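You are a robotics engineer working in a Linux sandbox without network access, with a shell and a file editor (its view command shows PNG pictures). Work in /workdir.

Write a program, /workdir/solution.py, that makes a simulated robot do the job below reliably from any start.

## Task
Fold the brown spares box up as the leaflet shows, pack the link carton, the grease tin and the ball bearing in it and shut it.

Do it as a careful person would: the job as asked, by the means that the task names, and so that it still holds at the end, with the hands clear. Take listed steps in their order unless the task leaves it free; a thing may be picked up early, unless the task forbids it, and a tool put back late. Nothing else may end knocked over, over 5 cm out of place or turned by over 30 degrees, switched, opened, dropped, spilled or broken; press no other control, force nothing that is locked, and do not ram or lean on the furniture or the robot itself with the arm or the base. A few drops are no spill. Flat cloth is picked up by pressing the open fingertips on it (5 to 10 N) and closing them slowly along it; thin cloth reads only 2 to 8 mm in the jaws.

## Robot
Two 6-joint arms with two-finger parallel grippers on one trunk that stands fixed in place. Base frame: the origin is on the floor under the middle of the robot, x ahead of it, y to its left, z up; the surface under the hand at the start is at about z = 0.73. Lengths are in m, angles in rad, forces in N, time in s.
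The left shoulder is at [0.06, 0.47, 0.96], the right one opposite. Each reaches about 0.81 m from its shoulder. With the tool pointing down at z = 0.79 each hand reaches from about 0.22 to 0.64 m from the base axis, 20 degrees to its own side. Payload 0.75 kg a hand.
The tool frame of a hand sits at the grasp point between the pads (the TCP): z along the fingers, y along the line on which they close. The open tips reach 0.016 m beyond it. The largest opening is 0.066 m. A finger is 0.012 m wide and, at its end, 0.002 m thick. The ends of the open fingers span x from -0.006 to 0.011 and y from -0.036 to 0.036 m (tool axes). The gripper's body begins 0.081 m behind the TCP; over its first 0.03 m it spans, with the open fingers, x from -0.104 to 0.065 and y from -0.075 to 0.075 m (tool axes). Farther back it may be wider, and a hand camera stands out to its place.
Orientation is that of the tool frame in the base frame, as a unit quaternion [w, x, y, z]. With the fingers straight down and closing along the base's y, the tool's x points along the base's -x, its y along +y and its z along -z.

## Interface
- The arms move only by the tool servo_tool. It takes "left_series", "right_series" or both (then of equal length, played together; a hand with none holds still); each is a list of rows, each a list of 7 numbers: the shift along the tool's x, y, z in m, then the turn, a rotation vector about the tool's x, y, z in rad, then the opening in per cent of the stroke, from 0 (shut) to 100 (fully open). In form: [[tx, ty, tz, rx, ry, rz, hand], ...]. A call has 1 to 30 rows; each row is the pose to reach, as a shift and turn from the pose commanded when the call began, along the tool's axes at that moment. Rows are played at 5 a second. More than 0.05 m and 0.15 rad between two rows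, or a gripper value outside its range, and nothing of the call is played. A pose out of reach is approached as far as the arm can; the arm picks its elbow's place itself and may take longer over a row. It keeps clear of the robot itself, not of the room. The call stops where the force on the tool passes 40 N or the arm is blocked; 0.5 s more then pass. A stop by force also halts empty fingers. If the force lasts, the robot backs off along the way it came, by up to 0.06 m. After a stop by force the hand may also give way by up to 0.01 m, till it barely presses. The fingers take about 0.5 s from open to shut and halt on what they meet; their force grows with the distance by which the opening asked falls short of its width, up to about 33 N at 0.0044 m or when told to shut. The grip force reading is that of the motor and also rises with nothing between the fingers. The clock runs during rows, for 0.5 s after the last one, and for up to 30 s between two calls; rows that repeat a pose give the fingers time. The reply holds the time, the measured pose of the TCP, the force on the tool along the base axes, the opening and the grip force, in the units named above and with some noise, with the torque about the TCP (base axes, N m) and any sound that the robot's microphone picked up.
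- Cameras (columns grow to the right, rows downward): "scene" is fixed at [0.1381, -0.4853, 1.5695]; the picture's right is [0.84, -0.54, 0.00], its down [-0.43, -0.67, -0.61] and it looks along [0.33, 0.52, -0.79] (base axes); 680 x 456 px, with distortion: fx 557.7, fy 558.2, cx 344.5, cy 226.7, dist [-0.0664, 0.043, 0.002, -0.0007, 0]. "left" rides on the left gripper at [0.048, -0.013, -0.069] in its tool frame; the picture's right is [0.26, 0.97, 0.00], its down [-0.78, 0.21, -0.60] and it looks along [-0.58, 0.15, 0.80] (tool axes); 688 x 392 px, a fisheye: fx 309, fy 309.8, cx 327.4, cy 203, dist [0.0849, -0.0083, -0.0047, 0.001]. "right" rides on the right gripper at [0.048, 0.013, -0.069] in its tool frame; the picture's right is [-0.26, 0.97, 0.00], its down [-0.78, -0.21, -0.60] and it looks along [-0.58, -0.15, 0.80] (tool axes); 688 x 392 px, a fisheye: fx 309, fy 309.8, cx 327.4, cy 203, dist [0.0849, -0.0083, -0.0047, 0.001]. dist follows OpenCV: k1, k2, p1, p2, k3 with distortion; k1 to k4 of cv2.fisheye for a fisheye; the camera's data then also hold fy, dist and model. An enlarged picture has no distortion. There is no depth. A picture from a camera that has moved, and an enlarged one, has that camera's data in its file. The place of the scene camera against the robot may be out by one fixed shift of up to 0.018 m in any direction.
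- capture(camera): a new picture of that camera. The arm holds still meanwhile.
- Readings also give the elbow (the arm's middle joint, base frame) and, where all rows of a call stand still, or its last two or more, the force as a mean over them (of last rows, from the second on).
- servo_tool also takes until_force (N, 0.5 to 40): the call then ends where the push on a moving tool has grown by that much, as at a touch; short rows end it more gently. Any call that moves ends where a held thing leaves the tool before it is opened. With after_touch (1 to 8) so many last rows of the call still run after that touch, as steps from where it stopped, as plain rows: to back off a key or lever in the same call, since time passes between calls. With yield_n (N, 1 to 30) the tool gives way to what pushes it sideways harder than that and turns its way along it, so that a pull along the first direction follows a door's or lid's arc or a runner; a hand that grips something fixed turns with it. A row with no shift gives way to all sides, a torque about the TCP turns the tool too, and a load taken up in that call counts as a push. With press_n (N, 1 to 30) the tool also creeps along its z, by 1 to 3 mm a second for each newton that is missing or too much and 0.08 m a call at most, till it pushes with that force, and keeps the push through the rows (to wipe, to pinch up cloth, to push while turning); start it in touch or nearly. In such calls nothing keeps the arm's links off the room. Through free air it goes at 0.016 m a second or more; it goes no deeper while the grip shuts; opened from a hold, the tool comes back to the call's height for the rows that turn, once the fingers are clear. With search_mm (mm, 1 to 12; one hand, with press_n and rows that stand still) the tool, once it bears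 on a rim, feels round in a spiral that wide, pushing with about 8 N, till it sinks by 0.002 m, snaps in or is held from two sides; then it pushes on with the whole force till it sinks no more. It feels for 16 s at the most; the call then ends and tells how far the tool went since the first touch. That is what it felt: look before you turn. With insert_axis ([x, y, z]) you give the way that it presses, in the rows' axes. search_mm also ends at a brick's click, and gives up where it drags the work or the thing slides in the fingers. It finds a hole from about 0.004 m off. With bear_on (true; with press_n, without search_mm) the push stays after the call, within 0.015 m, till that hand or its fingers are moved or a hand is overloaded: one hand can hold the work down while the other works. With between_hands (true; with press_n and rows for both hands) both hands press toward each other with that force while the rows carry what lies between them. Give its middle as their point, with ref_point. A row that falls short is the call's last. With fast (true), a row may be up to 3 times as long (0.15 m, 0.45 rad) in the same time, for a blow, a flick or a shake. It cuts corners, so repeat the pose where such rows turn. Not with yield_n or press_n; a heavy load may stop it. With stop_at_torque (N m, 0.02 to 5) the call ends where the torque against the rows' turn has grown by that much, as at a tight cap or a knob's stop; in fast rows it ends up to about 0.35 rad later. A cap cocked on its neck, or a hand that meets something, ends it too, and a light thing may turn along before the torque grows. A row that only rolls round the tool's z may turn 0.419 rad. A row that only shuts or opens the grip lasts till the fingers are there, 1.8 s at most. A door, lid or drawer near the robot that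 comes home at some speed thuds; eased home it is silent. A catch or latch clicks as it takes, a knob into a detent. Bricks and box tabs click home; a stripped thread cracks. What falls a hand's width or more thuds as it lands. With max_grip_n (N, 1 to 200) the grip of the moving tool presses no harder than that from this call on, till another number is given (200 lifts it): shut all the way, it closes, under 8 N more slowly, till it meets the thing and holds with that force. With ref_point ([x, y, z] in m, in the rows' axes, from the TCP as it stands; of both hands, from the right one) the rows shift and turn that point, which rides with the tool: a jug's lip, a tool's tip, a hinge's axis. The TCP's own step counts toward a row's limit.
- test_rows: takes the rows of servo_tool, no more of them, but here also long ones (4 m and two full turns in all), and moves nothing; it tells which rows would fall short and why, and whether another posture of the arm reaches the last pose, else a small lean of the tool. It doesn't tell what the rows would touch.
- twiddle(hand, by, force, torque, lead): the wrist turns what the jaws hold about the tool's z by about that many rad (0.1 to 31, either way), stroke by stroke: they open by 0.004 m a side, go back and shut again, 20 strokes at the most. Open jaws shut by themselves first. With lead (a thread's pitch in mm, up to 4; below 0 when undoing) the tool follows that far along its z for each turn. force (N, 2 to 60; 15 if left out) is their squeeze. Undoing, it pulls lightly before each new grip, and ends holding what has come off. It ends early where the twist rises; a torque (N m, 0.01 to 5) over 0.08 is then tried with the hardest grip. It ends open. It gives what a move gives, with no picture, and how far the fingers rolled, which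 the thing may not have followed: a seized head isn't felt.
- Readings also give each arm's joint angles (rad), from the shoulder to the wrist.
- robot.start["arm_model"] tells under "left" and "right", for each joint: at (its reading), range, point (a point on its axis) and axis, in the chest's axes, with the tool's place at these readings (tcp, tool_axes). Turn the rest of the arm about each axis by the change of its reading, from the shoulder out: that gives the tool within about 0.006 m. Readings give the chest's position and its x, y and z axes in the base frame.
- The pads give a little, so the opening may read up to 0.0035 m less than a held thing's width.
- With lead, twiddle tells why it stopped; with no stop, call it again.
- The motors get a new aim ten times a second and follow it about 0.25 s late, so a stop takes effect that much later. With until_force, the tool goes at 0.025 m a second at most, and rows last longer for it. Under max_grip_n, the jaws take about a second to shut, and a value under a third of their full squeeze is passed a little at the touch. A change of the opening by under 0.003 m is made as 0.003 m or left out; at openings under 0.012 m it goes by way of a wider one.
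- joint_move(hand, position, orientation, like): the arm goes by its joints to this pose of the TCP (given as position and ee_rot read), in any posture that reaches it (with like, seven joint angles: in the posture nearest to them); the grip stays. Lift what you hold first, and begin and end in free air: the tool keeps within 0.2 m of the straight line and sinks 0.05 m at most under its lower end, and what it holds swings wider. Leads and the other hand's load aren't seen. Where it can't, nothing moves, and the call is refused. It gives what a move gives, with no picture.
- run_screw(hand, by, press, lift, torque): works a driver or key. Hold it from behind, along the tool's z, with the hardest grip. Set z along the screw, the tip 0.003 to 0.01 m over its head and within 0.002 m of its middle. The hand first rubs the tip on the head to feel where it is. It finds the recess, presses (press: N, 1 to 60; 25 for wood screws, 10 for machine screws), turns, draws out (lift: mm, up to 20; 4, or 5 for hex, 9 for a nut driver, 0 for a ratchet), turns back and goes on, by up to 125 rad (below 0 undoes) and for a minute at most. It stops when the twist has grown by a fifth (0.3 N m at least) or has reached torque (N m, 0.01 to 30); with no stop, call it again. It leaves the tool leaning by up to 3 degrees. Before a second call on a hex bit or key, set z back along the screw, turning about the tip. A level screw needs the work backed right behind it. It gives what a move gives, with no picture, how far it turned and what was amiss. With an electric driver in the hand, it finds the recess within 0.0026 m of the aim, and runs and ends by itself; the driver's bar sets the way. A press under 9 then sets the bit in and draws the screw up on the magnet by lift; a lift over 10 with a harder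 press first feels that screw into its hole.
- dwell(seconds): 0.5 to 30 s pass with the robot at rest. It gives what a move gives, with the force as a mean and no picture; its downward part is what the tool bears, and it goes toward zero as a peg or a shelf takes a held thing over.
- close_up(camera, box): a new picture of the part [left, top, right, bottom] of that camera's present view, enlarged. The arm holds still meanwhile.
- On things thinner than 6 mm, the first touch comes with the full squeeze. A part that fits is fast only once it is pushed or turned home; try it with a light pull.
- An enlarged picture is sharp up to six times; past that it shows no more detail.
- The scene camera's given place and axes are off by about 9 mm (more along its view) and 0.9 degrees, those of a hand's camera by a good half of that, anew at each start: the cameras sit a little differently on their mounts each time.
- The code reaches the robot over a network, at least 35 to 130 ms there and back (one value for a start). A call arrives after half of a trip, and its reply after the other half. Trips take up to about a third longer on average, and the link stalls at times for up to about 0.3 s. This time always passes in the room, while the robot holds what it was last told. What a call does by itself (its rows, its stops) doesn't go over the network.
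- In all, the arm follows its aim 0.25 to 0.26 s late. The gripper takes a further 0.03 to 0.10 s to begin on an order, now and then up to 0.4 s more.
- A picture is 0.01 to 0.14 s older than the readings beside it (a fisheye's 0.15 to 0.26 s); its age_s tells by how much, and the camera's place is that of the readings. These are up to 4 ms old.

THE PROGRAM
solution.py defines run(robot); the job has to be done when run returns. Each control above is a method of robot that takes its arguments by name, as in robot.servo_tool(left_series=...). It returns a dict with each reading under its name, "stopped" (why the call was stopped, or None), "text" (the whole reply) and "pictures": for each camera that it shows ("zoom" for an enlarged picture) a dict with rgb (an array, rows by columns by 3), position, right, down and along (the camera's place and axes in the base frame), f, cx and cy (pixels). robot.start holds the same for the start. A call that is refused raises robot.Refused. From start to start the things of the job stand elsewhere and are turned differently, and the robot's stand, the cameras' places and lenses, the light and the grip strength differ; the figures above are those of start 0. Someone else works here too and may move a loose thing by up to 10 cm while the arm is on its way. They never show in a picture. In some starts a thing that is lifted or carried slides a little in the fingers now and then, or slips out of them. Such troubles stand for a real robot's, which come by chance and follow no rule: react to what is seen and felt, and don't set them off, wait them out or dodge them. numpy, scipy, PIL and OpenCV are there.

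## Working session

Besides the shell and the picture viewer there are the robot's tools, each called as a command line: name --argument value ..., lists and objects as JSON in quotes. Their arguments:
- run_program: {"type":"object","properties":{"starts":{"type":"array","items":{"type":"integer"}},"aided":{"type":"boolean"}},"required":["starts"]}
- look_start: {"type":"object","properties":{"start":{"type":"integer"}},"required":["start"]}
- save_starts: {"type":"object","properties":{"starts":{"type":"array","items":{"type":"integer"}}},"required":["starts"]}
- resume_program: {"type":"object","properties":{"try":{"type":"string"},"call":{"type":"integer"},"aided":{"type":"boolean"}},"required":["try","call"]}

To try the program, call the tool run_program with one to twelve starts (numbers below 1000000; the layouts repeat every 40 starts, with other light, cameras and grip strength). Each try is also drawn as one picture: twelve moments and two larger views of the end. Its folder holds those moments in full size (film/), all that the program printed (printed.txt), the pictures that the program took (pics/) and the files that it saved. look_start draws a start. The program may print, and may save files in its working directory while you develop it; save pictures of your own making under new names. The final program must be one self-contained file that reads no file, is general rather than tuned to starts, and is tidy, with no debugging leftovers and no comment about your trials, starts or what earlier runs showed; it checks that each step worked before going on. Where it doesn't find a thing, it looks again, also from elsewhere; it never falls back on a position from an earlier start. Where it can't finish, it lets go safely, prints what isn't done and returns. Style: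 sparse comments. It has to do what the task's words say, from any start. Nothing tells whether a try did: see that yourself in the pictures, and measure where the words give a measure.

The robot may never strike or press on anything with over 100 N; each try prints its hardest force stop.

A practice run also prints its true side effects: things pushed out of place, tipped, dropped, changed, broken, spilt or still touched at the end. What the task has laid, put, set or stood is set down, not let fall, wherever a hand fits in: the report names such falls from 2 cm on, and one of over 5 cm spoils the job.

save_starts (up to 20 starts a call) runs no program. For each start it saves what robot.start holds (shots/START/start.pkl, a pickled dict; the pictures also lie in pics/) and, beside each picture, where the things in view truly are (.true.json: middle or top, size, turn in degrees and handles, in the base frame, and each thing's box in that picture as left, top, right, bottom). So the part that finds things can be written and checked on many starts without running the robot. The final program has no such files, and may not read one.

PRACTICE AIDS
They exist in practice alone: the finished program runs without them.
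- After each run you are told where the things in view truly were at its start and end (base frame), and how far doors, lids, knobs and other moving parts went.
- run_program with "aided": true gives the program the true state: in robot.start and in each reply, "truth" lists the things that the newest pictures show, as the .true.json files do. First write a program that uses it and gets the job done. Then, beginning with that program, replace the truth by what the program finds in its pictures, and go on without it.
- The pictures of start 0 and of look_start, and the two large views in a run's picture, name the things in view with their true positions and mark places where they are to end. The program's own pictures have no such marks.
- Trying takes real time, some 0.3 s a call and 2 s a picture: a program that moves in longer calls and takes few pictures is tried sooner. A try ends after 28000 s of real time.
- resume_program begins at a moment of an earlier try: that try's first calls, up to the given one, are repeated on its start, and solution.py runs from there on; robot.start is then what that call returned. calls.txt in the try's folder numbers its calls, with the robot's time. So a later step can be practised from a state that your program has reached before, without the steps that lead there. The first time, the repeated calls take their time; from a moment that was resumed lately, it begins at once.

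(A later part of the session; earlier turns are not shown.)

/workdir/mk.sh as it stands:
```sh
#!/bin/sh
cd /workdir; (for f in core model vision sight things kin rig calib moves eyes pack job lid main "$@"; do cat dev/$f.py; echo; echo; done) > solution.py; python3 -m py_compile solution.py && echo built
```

```bash
cd /workdir/dev; ls -la; cat mk.sh; wc -l *.py
```

```text
total 140
drwxr-xr-x 3 agent agent  4096 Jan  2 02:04 .
drwxr-xr-x 9 agent agent  4096 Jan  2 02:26 ..
-rw-r--r-- 1 agent agent  6516 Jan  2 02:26 calib.py
-rw-r--r-- 1 agent agent  3647 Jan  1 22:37 core.py
-rw-r--r-- 1 agent agent  2564 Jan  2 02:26 eyes.py
-rw-r--r-- 1 agent agent  9546 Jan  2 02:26 job.py
-rw-r--r-- 1 agent agent  2376 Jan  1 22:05 kin.py
-rw-r--r-- 1 agent agent 10813 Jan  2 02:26 lab.py
-rw-r--r-- 1 agent agent  4425 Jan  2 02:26 lid.py
-rw-r--r-- 1 agent agent  9258 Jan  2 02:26 main.py
-rw-r--r-- 1 agent agent  4012 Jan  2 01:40 model.py
-rw-r--r-- 1 agent agent 10144 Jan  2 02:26 moves.py
drwxr-xr-x 2 agent agent  4096 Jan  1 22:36 old
-rw-r--r-- 1 agent agent  6775 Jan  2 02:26 pack.py
-rw-r--r-- 1 agent agent  6580 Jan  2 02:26 rig.py
-rw-r--r-- 1 agent agent 10915 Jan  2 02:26 sight.py
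-rw-r--r-- 1 agent agent  2914 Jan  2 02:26 things.py
-rw-r--r-- 1 agent agent  8948 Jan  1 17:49 vision.py
-rw-r--r-- 1 agent agent   774 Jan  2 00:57 x.py
   142 calib.py
   116 core.py
    50 eyes.py
   158 job.py
    48 kin.py
   149 lab.py
    74 lid.py
   220 main.py
    74 model.py
   206 moves.py
   126 pack.py
   138 rig.py
   199 sight.py
    53 things.py
   196 vision.py
     6 x.py
  1955 total
```

```bash
cd /workdir/dev; cat core.py model.py vision.py
```

```text
import heapq
import re

import numpy as np
import cv2
from scipy.spatial import ConvexHull
from scipy.spatial.transform import Rotation as Rot

UP = np.array([0.0, 0.0, 1.0])
TIP = 0.016


def unit(v):
    v = np.asarray(v, float)
    return v / np.linalg.norm(v)


def frame(R=None, p=(0, 0, 0)):
    T = np.eye(4)
    if R is not None:
        T[:3, :3] = R
    T[:3, 3] = p
    return T


def rot(axis, deg):
    return Rot.from_rotvec(unit(axis) * np.radians(deg)).as_matrix()


def inv(T):
    return frame(T[:3, :3].T, -T[:3, :3].T @ T[:3, 3])


def apply(T, pts):
    return np.asarray(pts, float) @ T[:3, :3].T + T[:3, 3]


def rotvec(R):
    return Rot.from_matrix(R).as_rotvec()


def axes(z, y):
    """Tool axes with the fingers along z, closing as nearly as possible along y."""
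    z = unit(z)
    y = unit(np.asarray(y, float) - z * np.dot(y, z))
    return np.column_stack([np.cross(y, z), y, z])


def blend(A, B, s):
    R = A[:3, :3] @ Rot.from_rotvec(s * rotvec(A[:3, :3].T @ B[:3, :3])).as_matrix()
    return frame(R, (1 - s) * A[:3, 3] + s * B[:3, 3])


def planar(x, y, yaw, z=0.73):
    return frame(rot(UP, yaw), (x, y, z))


def read_pose(reply, hand):
    w, x, y, z = reply[hand + '_ee_rot']
    return frame(Rot.from_quat([x, y, z, w]).as_matrix(), reply[hand + '_position'])


class Camera:
    def __init__(self, pic):
        self.rgb = pic['rgb']
        R = np.column_stack([pic['right'], pic['down'], pic['along']]).astype(float)
        self.T = frame(Rot.from_matrix(R).as_matrix(), pic['position'])
        self.f = np.array([pic['f'], pic.get('fy', pic['f'])], float)
        self.c = np.array([pic['cx'], pic['cy']], float)
        self.model = pic.get('model')
        self.dist = np.array(pic.get('dist', []), float)

    def pixels(self, P):
        """Pixels of points given in the camera's axes."""
        P = np.asarray(P, float)
        x, y, z = P[..., 0], P[..., 1], P[..., 2]
        k = self.dist
        if self.model == 'fisheye':
            r = np.maximum(np.hypot(x, y), 1e-9)
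            t = np.minimum(np.arctan2(r, z), 1.55)
            s = t * (1 + t**2 * (k[0] + t**2 * (k[1] + t**2 * (k[2] + t**2 * k[3])))) / r
            u, v = x * s, y * s
        else:
            z = np.maximum(z, 1e-3)
            u, v = x / z, y / z
            if len(k):
                r2 = np.minimum(u * u + v * v, 2.0)
                s = 1 + r2 * (k[0] + r2 * (k[1] + r2 * k[4]))
                u, v = (u * s + 2 * k[2] * u * v + k[3] * (r2 + 2 * u * u),
                        v * s + k[2] * (r2 + 2 * v * v) + 2 * k[3] * u * v)
        return np.stack([u, v], -1) * self.f + self.c

    def project(self, P):
        return self.pixels(apply(inv(self.T), P))

    def rays(self, px):
        """Unit rays in the base frame through these pixels."""
        px = np.asarray(px, float).reshape(-1, 2)
        n = (px - self.c) / self.f
        if self.model == 'fisheye':
            k = self.dist
            r = np.maximum(np.linalg.norm(n, axis=1), 1e-9)
            t = r.copy()
            for _ in range(12):
                t = r / (1 + t**2 * (k[0] + t**2 * (k[1] + t**2 * (k[2] + t**2 * k[3]))))
            d = np.column_stack([n * (np.sin(t) / r)[:, None], np.cos(t)])
        else:
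            if len(self.dist):
                n = cv2.undistortPoints(n[:, None], np.eye(3), self.dist)[:, 0]
            d = np.column_stack([n, np.ones(len(n))])
            d /= np.linalg.norm(d, axis=1)[:, None]
        return d @ self.T[:3, :3].T

    def on_plane(self, px, z):
        d = self.rays(px)
        return self.T[:3, 3] + d * ((z - self.T[2, 3]) / np.minimum(d[:, 2], -1e-6))[:, None]
TABLE = 0.73
CARD = 3.0


def card_panels():
    """Panels of the blank in mm: parent, hinge point, hinge axis, outline, and which of its edges are cut."""
    P = {
        'base': (None, (0, 0), (1, 0), [(-81.5, -86.6), (81.5, -86.6), (81.5, 86.6), (-81.5, 86.6)], []),
        'front': ('base', (0, -86.6), (-1, 0), [(-82, -136.6), (82, -136.6), (82, -86.6), (-82, -86.6)], [1, 3]),
        'top': ('front', (0, -136.6), (-1, 0), [(-78.5, -143.3), (78.5, -143.3), (78.5, -136.6), (-78.5, -136.6)], []),
        'inner': ('top', (0, -143.3), (-1, 0),
                  [(-75.7, -190), (-62, -190), (-60, -192.9), (-29, -192.9), (-27, -190), (27, -190), (29, -192.9),
                   (60, -192.9), (62, -190), (75.7, -190), (78.3, -143.3), (-78.3, -143.3)], [2, 4, 6, 9, 11]),
        'back': ('base', (0, 86.6), (1, 0), [(-81.5, 86.6), (81.5, 86.6), (81.5, 136.7), (-81.5, 136.7)], [1, 3]),
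        'lid': ('back', (0, 136.7), (1, 0), [(-77, 136.7), (77, 136.7), (77, 300), (-77, 300)], []),
        'flap': ('lid', (0, 300), (1, 0), [(-71.5, 300), (71.5, 300), (60.3, 340), (-60.3, 340)], [1, 2, 3]),
    }
    half = {
        'side': ('base', (81.5, 0), (0, -1), [(81.5, -83.2), (131.6, -83.2), (131.6, 83.2), (81.5, 83.2)], [1]),
        'fear': ('side', (0, -83.2), (-1, 0), [(83.5, -141.8), (119.5, -141.8), (129.6, -121), (129.6, -83.2), (83.5, -83.2)], [0, 1, 2]),
        'bear': ('side', (0, 83.2), (1, 0), [(84.5, 83.2), (129.5, 83.2), (129.5, 120.7), (119.5, 141.1), (84.5, 141.1)], [1, 2, 3]),
        'wing': ('lid', (77, 0), (0, -1), [(77, 142.6), (89.9, 147.5), (101.7, 159.6), (109.9, 172.2), (118.6, 189.4),
                                           (118.6, 276), (77, 292.3)], [0, 1, 2, 3, 4, 5]),
    }
    for name, (parent, at, axis, outline, cut) in half.items():
        for s in '+-':
            k = 1 if s == '+' else -1
            P[name + s] = (parent + s if parent in half else parent, (k * at[0], at[1]), (axis[0], k * axis[1]),
                           [(k * x, y) for x, y in outline], cut)
    return P


PANELS = card_panels()
SLOTS = [[(k * 26.3, -81.2), (k * 63, -81.2), (k * 63, -76.4), (k * 26.3, -76.4)] for k in (1, -1)]


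def panel_frames(angles):
    """For each panel, the transform from its place in the flat blank to the box frame (m). Angles may be arrays."""
    F = {}
    for name, (parent, at, axis, _, _) in PANELS.items():
        a = np.radians(angles.get(name, 0.0))[..., None, None]
        K = np.zeros((4, 4))
        K[:3, :3] = np.cross(np.eye(3), [*axis, 0])
        K[:3, 3] = -K[:3, :3] @ [*at, CARD / 2] / 1000
        F[name] = F.get(parent, np.eye(4)) @ (np.eye(4) + np.sin(a) * K + (1 - np.cos(a)) * (K @ K))
    return F


def on_panel(name, x, y, angles, z=CARD / 2):
    return apply(panel_frames(angles)[name], np.array([x, y, z]) / 1000)


def edge_samples(spacing=6.0):
    """Points along the cut edges: panel name, place and outward normal in the flat blank."""
    out = []
    loops = [(n, p[3], p[4], 1) for n, p in PANELS.items()] + [('base', s, [0, 1, 2, 3], -1) for s in SLOTS]
    for name, outline, cut, sense in loops:
        V = np.array(outline, float)
        area = np.sum(V[:, 0] * np.roll(V[:, 1], -1) - V[:, 1] * np.roll(V[:, 0], -1))
        for i in cut:
            a, b = V[i], V[(i + 1) % len(V)]
            length = np.linalg.norm(b - a)
            n = np.array([b[1] - a[1], a[0] - b[0]]) / length * np.sign(area) * sense
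            m = max(1, int(round(length / spacing)))
            out += [(name, a + (b - a) * (k + 0.5) / m, n, sense < 0) for k in range(m)]
    return (np.array([o[0] for o in out]), np.array([o[1] for o in out]), np.array([o[2] for o in out]),
            np.array([o[3] for o in out]))


CARTON, TIN, BEARING = 'link carton', 'grease tin', 'ball bearing'
HEIGHT = 0.018
THINGS = {TIN: dict(size=(0.052, 0.052), grip=16, spot=(-34, -22)),
          BEARING: dict(size=(0.047, 0.047), grip=20, spot=(35, -23)),
          CARTON: dict(size=(0.072, 0.042), grip=8, spot=(0, 38))}
MOUNT = {h: frame(Rot.from_matrix([[0.2565 * k, -0.7755, -0.5769], [0.9665, 0.2059 * k, 0.1529 * k],
                                   [0.0, -0.5968, 0.8024]]).as_matrix(), (0.0477, -0.0126 * k, -0.0697))
         for h, k in (('left', 1), ('right', -1))}
EDGES = edge_samples()


def chroma(rgb):
    im = cv2.blur(rgb, (3, 3)).astype(np.float32) + 2
    return np.log(im[..., 0] / im[..., 1]), np.log(im[..., 2] / im[..., 1]), im.mean(2)


def card_mask(rgb):
    """Pixels of the card's colour, and of the table's."""
    a, b, v = chroma(rgb)
    seed = (a > 0.1) & (a < 0.45) & (a - b > 0.38) & (a - b < 0.9) & (v > 50)
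    if seed.sum() < 50:
        return seed, a < -0.06
    a0, b0, v0 = np.median(a[seed]), np.median(b[seed]), np.median(v[seed])
    card = (np.hypot((a - a0) * 1.3, b - b0) < 0.14) & (v > 0.3 * v0)
    return card, (a < a0 - 0.25) & (b < b0 + 0.3) & (v > 0.25 * v0)


def sample(img, uv):
    uv = uv.astype(np.float32)
    flat = uv.reshape(-1, uv.shape[-2], 2)
    out = cv2.remap(img, flat[..., 0], flat[..., 1], cv2.INTER_LINEAR, borderMode=cv2.BORDER_REPLICATE)
    return out.reshape(uv.shape[:-1] + img.shape[2:])


def in_picture(cam, uv, margin=3):
    h, w = cam.rgb.shape[:2]
    ok = (uv[..., 0] > margin) & (uv[..., 1] > margin) & (uv[..., 0] < w - 1 - margin) & (uv[..., 1] < h - 1 - margin)
    if cam.model == 'fisheye':
        ok &= np.linalg.norm((uv - cam.c) / cam.f, axis=-1) < 1.12
    return ok


def steepest(profiles, steps):
    """Place and size of the steepest fall of each profile."""
    g = -np.gradient(profiles, axis=1) / (steps[1] - steps[0])
    j = np.clip(g.argmax(1), 1, len(steps) - 2)
    i = np.arange(len(j))
    lo, mid, hi = g[i, j - 1], g[i, j], g[i, j + 1]
    d = np.clip(0.5 * (lo - hi) / np.minimum(lo - 2 * mid + hi, -1e-6), -1, 1)
    return steps[j] + d * (steps[1] - steps[0]), mid * ((j > 1) & (j < len(steps) - 2))


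def gauss_newton(residual, x, prior, scale, rounds=4, centre=None):
    """Robust least squares; prior holds the standard deviation of each parameter about centre."""
    x = np.array(x, float)
    prior = np.asarray(prior, float)
    centre = np.zeros(len(x)) if centre is None else centre
    for _ in range(rounds):
        r = residual(x)
        J = np.column_stack([(residual(x + d) - r) / d.sum() for d in np.diag(np.minimum(prior, 0.1) * 1e-3)])
        w = 1 / (1 + (r / scale) ** 2) / scale**2
        H = J.T @ (J * w[:, None]) + np.diag(prior**-2.0)
        x -= np.linalg.solve(H, J.T @ (w * r) + (x - centre) / prior**2)
    return x, np.linalg.inv(H)


def nudge(x):
    return frame(Rot.from_rotvec(x[3:6]).as_matrix(), x[:3])


def fit_mount(cam, hand, gap):
    """The hand camera's pose in the tool frame, from the outline of the fingertips against the card."""
    A, B, S = [], [], []
    for k in (-1, 1):
        g = gap * 500
        a, b, c = np.array([[8.2, g + 2.1, 16], [8.2, g - 0.15, 16], [-1.5, g - 0.15, 16]])
        for p, q in ((a + 40 * np.array([0.213, 0.394, -1]), a), (b, c), (c, c + 40 * np.array([-0.349, 0.093, -1]))):
            for t in np.linspace(0.15, 0.85, 9):
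                A.append((p + (q - p) * t) * [1, k, 1] / 1000)
                B.append((q - p) * [1, k, 1] / 1e5)
                S.append(k)
    A, B, S = np.array(A), np.array(B), np.array(S)
    grey = cv2.GaussianBlur(np.sqrt(cam.rgb.astype(np.float32).mean(2)), (0, 0), 0.7)

    def outline(x):
        E = inv(MOUNT[hand] @ nudge(x))
        u = cam.pixels(apply(E, A))
        t = cam.pixels(apply(E, A + B)) - u
        t /= np.linalg.norm(t, axis=1)[:, None]
        return u, np.column_stack([-t[:, 1], t[:, 0]]) * S[:, None]

    def contrast(x):
        u, n = outline(x)
        v = sample(grey, u[:, None] + np.array([-4.0, 4.0])[None, :, None] * n[:, None])
        return np.clip(v[:, 1] - v[:, 0], -2, 3).sum()

    grid = np.arange(-0.012, 0.0121, 0.0015)
    x = max((np.array([a, b, c, 0, 0, 0]) for a in grid for b in grid for c in grid[::3]), key=contrast)
    for reach in (8, 5, 3, 3):
        u, n = outline(x)
        steps = np.linspace(-reach, reach, 4 * reach + 1)
        at, size = steepest(-sample(grey, u[:, None] + steps[None, :, None] * n[:, None]) ** 2, steps)
        seen, ok = u + at[:, None] * n, size > 6
        x, _ = gauss_newton(lambda x: ((seen - outline(x)[0]) * n).sum(1) * ok, x, [0.005] * 3 + [0.007] * 3, reach / 6)
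    miss = np.abs(((seen - outline(x)[0]) * n).sum(1))
    return MOUNT[hand] @ nudge(x), np.mean(ok & (miss < 0.7))


def search_blank(cam, centre, reach, yaws):
    """Coarse place (x, y, yaw) of the flat blank in a picture, and the share of it that matches."""
    cell = 0.004
    card, table = card_mask(cam.rgb)
    n = int((reach + 0.38) / cell)
    gy, gx = np.meshgrid(np.arange(-n, n + 1) * cell + centre[1], np.arange(-n, n + 1) * cell + centre[0])
    local = apply(inv(cam.T), np.stack([gx, gy, np.full_like(gx, TABLE + 0.003)], -1))
    uv = cam.pixels(local)
    seen = in_picture(cam, uv) & (local[..., 2] > 0.02)
    top = sample(card.astype(np.float32) - table, uv) * seen
    m = int(0.38 / cell)
    best = (-1e9,)
    for yaw in yaws:
        shape = np.zeros((2 * m + 1, 2 * m + 1), np.uint8)
        for p in PANELS.values():
            q = np.array(p[3]) / 1000 @ rot(UP, yaw)[:2, :2].T / cell + m
            cv2.fillPoly(shape, [np.round(q[:, ::-1] * 8).astype(np.int32)], 1, shift=3)
        ring = cv2.dilate(shape, np.ones((11, 11), np.uint8)) - shape
        score = cv2.matchTemplate(top, shape.astype(np.float32) - ring, cv2.TM_CCORR)
        i, j = np.unravel_index(score.argmax(), score.shape)
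        if score[i, j] > best[0]:
            best = (score[i, j], gx[i + m, 0], gy[0, j + m], yaw, score[i, j] / (shape.sum() + ring.sum()))
    return best[1:4], best[4]


def finger_shadow(cam, mount, gap):
    """The pixels of a hand camera that its own fingers hide."""
    mask = np.zeros(cam.rgb.shape[:2], np.uint8)
    for k in (-1, 1):
        V = finger_hull(gap, k)
        t = np.linspace(0, 1, 8)[:, None, None, None]
        P = (V[:, None] * t + V[None] * (1 - t)).reshape(-1, 3)
        uv = cam.pixels(apply(inv(mount), P))
        cv2.fillConvexPoly(mask, cv2.convexHull(uv.astype(np.int32)), 1)
    return cv2.dilate(mask, np.ones((9, 9), np.uint8)) > 0


def finger_hull(gap, k):
    g = gap * 500
    rings = [(16, -1.5, 8.2, -0.2, 2.1), (-38, -23, 23, 4.5, 23), (-52, -31, 33, 6, 25.5), (-62, -31, 33, 6.5, 25.5)]
    return np.array([(x, k * (g + y), z) for z, x0, x1, y0, y1 in rings for x in (x0, x1) for y in (y0, y1)]) / 1000


def edge_points(angles, eye):
    """The cut edges in the box frame, on the face that is turned to the eye: points, outward normals, tangents."""
    names, xy, nxy, _ = EDGES
    F = panel_frames(angles)
    P, N, D = np.zeros((3, len(names), 3))
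    for name, T in F.items():
        k = names == name
        mid = apply(T, np.column_stack([xy[k], np.full(k.sum(), CARD / 2)]) / 1000)
        facing = np.sign((eye - mid) @ T[:3, 2])[:, None]
        P[k] = mid + facing * T[:3, 2] * CARD / 2000
        N[k] = nxy[k] @ T[:3, :2].T
        D[k] = np.cross(N[k], T[:3, 2])
    return P, N, D


def fit_flat(cam, T, hidden=None, reaches=(14, 8, 5, 3, 2), prior=(0.03, 0.1)):
    """Refines T, the flat blank's pose in the camera's axes. Gives the pose, its covariance and the edge points that agree."""
    card, _ = card_mask(cam.rgb)
    card = cv2.blur(card.astype(np.float32), (3, 3))
    red = cv2.GaussianBlur(cam.rgb[..., 0].astype(np.float32), (0, 0), 0.7)
    P, N, D = edge_points({}, inv(T)[:3, 3])
    slot = EDGES[3]
    x = np.zeros(6)
    for reach in reaches:
        Tx = T @ nudge(x)
        u = cam.pixels(apply(Tx, P))
        t = cam.pixels(apply(Tx, P + D * 1e-4)) - u
        t /= np.linalg.norm(t, axis=1)[:, None]
        n = np.column_stack([-t[:, 1], t[:, 0]])
        scale = ((cam.pixels(apply(Tx, P + N * 1e-3)) - u) * n).sum(1)
        n *= np.sign(scale)[:, None]
        px = np.maximum(np.abs(scale) * reach, 3.0)
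        steps = np.linspace(-1, 1, 41)
        uv = u[:, None] + steps[None, :, None] * (n * px[:, None])[:, None]
        inside = sample(card, uv)
        at, size = steepest(inside if reach > 5 else sample(red, uv), steps)
        ok = in_picture(cam, uv).all(1) & (apply(Tx, P)[:, 2] > 0.02) & (inside[:, :3].mean(1) > 0.5) & (size > 0)
        ok &= np.where(slot, reach <= 3, inside[:, -3:].mean(1) < 0.5)
        if hidden is not None:
            ok &= sample(hidden.astype(np.float32), uv).max(1) < 0.5
        if ok.sum() < 12:
            return Tx, None, 0
        seen = (u + n * (at * px)[:, None])[ok]

        def miss(x):
            return ((seen - cam.pixels(apply(T @ nudge(x), P[ok]))) * n[ok]).sum(1)

        x, cov = gauss_newton(miss, x, [prior[0]] * 3 + [prior[1]] * 3, max(0.6, np.median(px[ok]) / 6))
    cam.marks = (seen, np.abs(miss(x)))
    return T @ nudge(x), cov, int(np.sum(np.abs(miss(x)) < 1.0))
```

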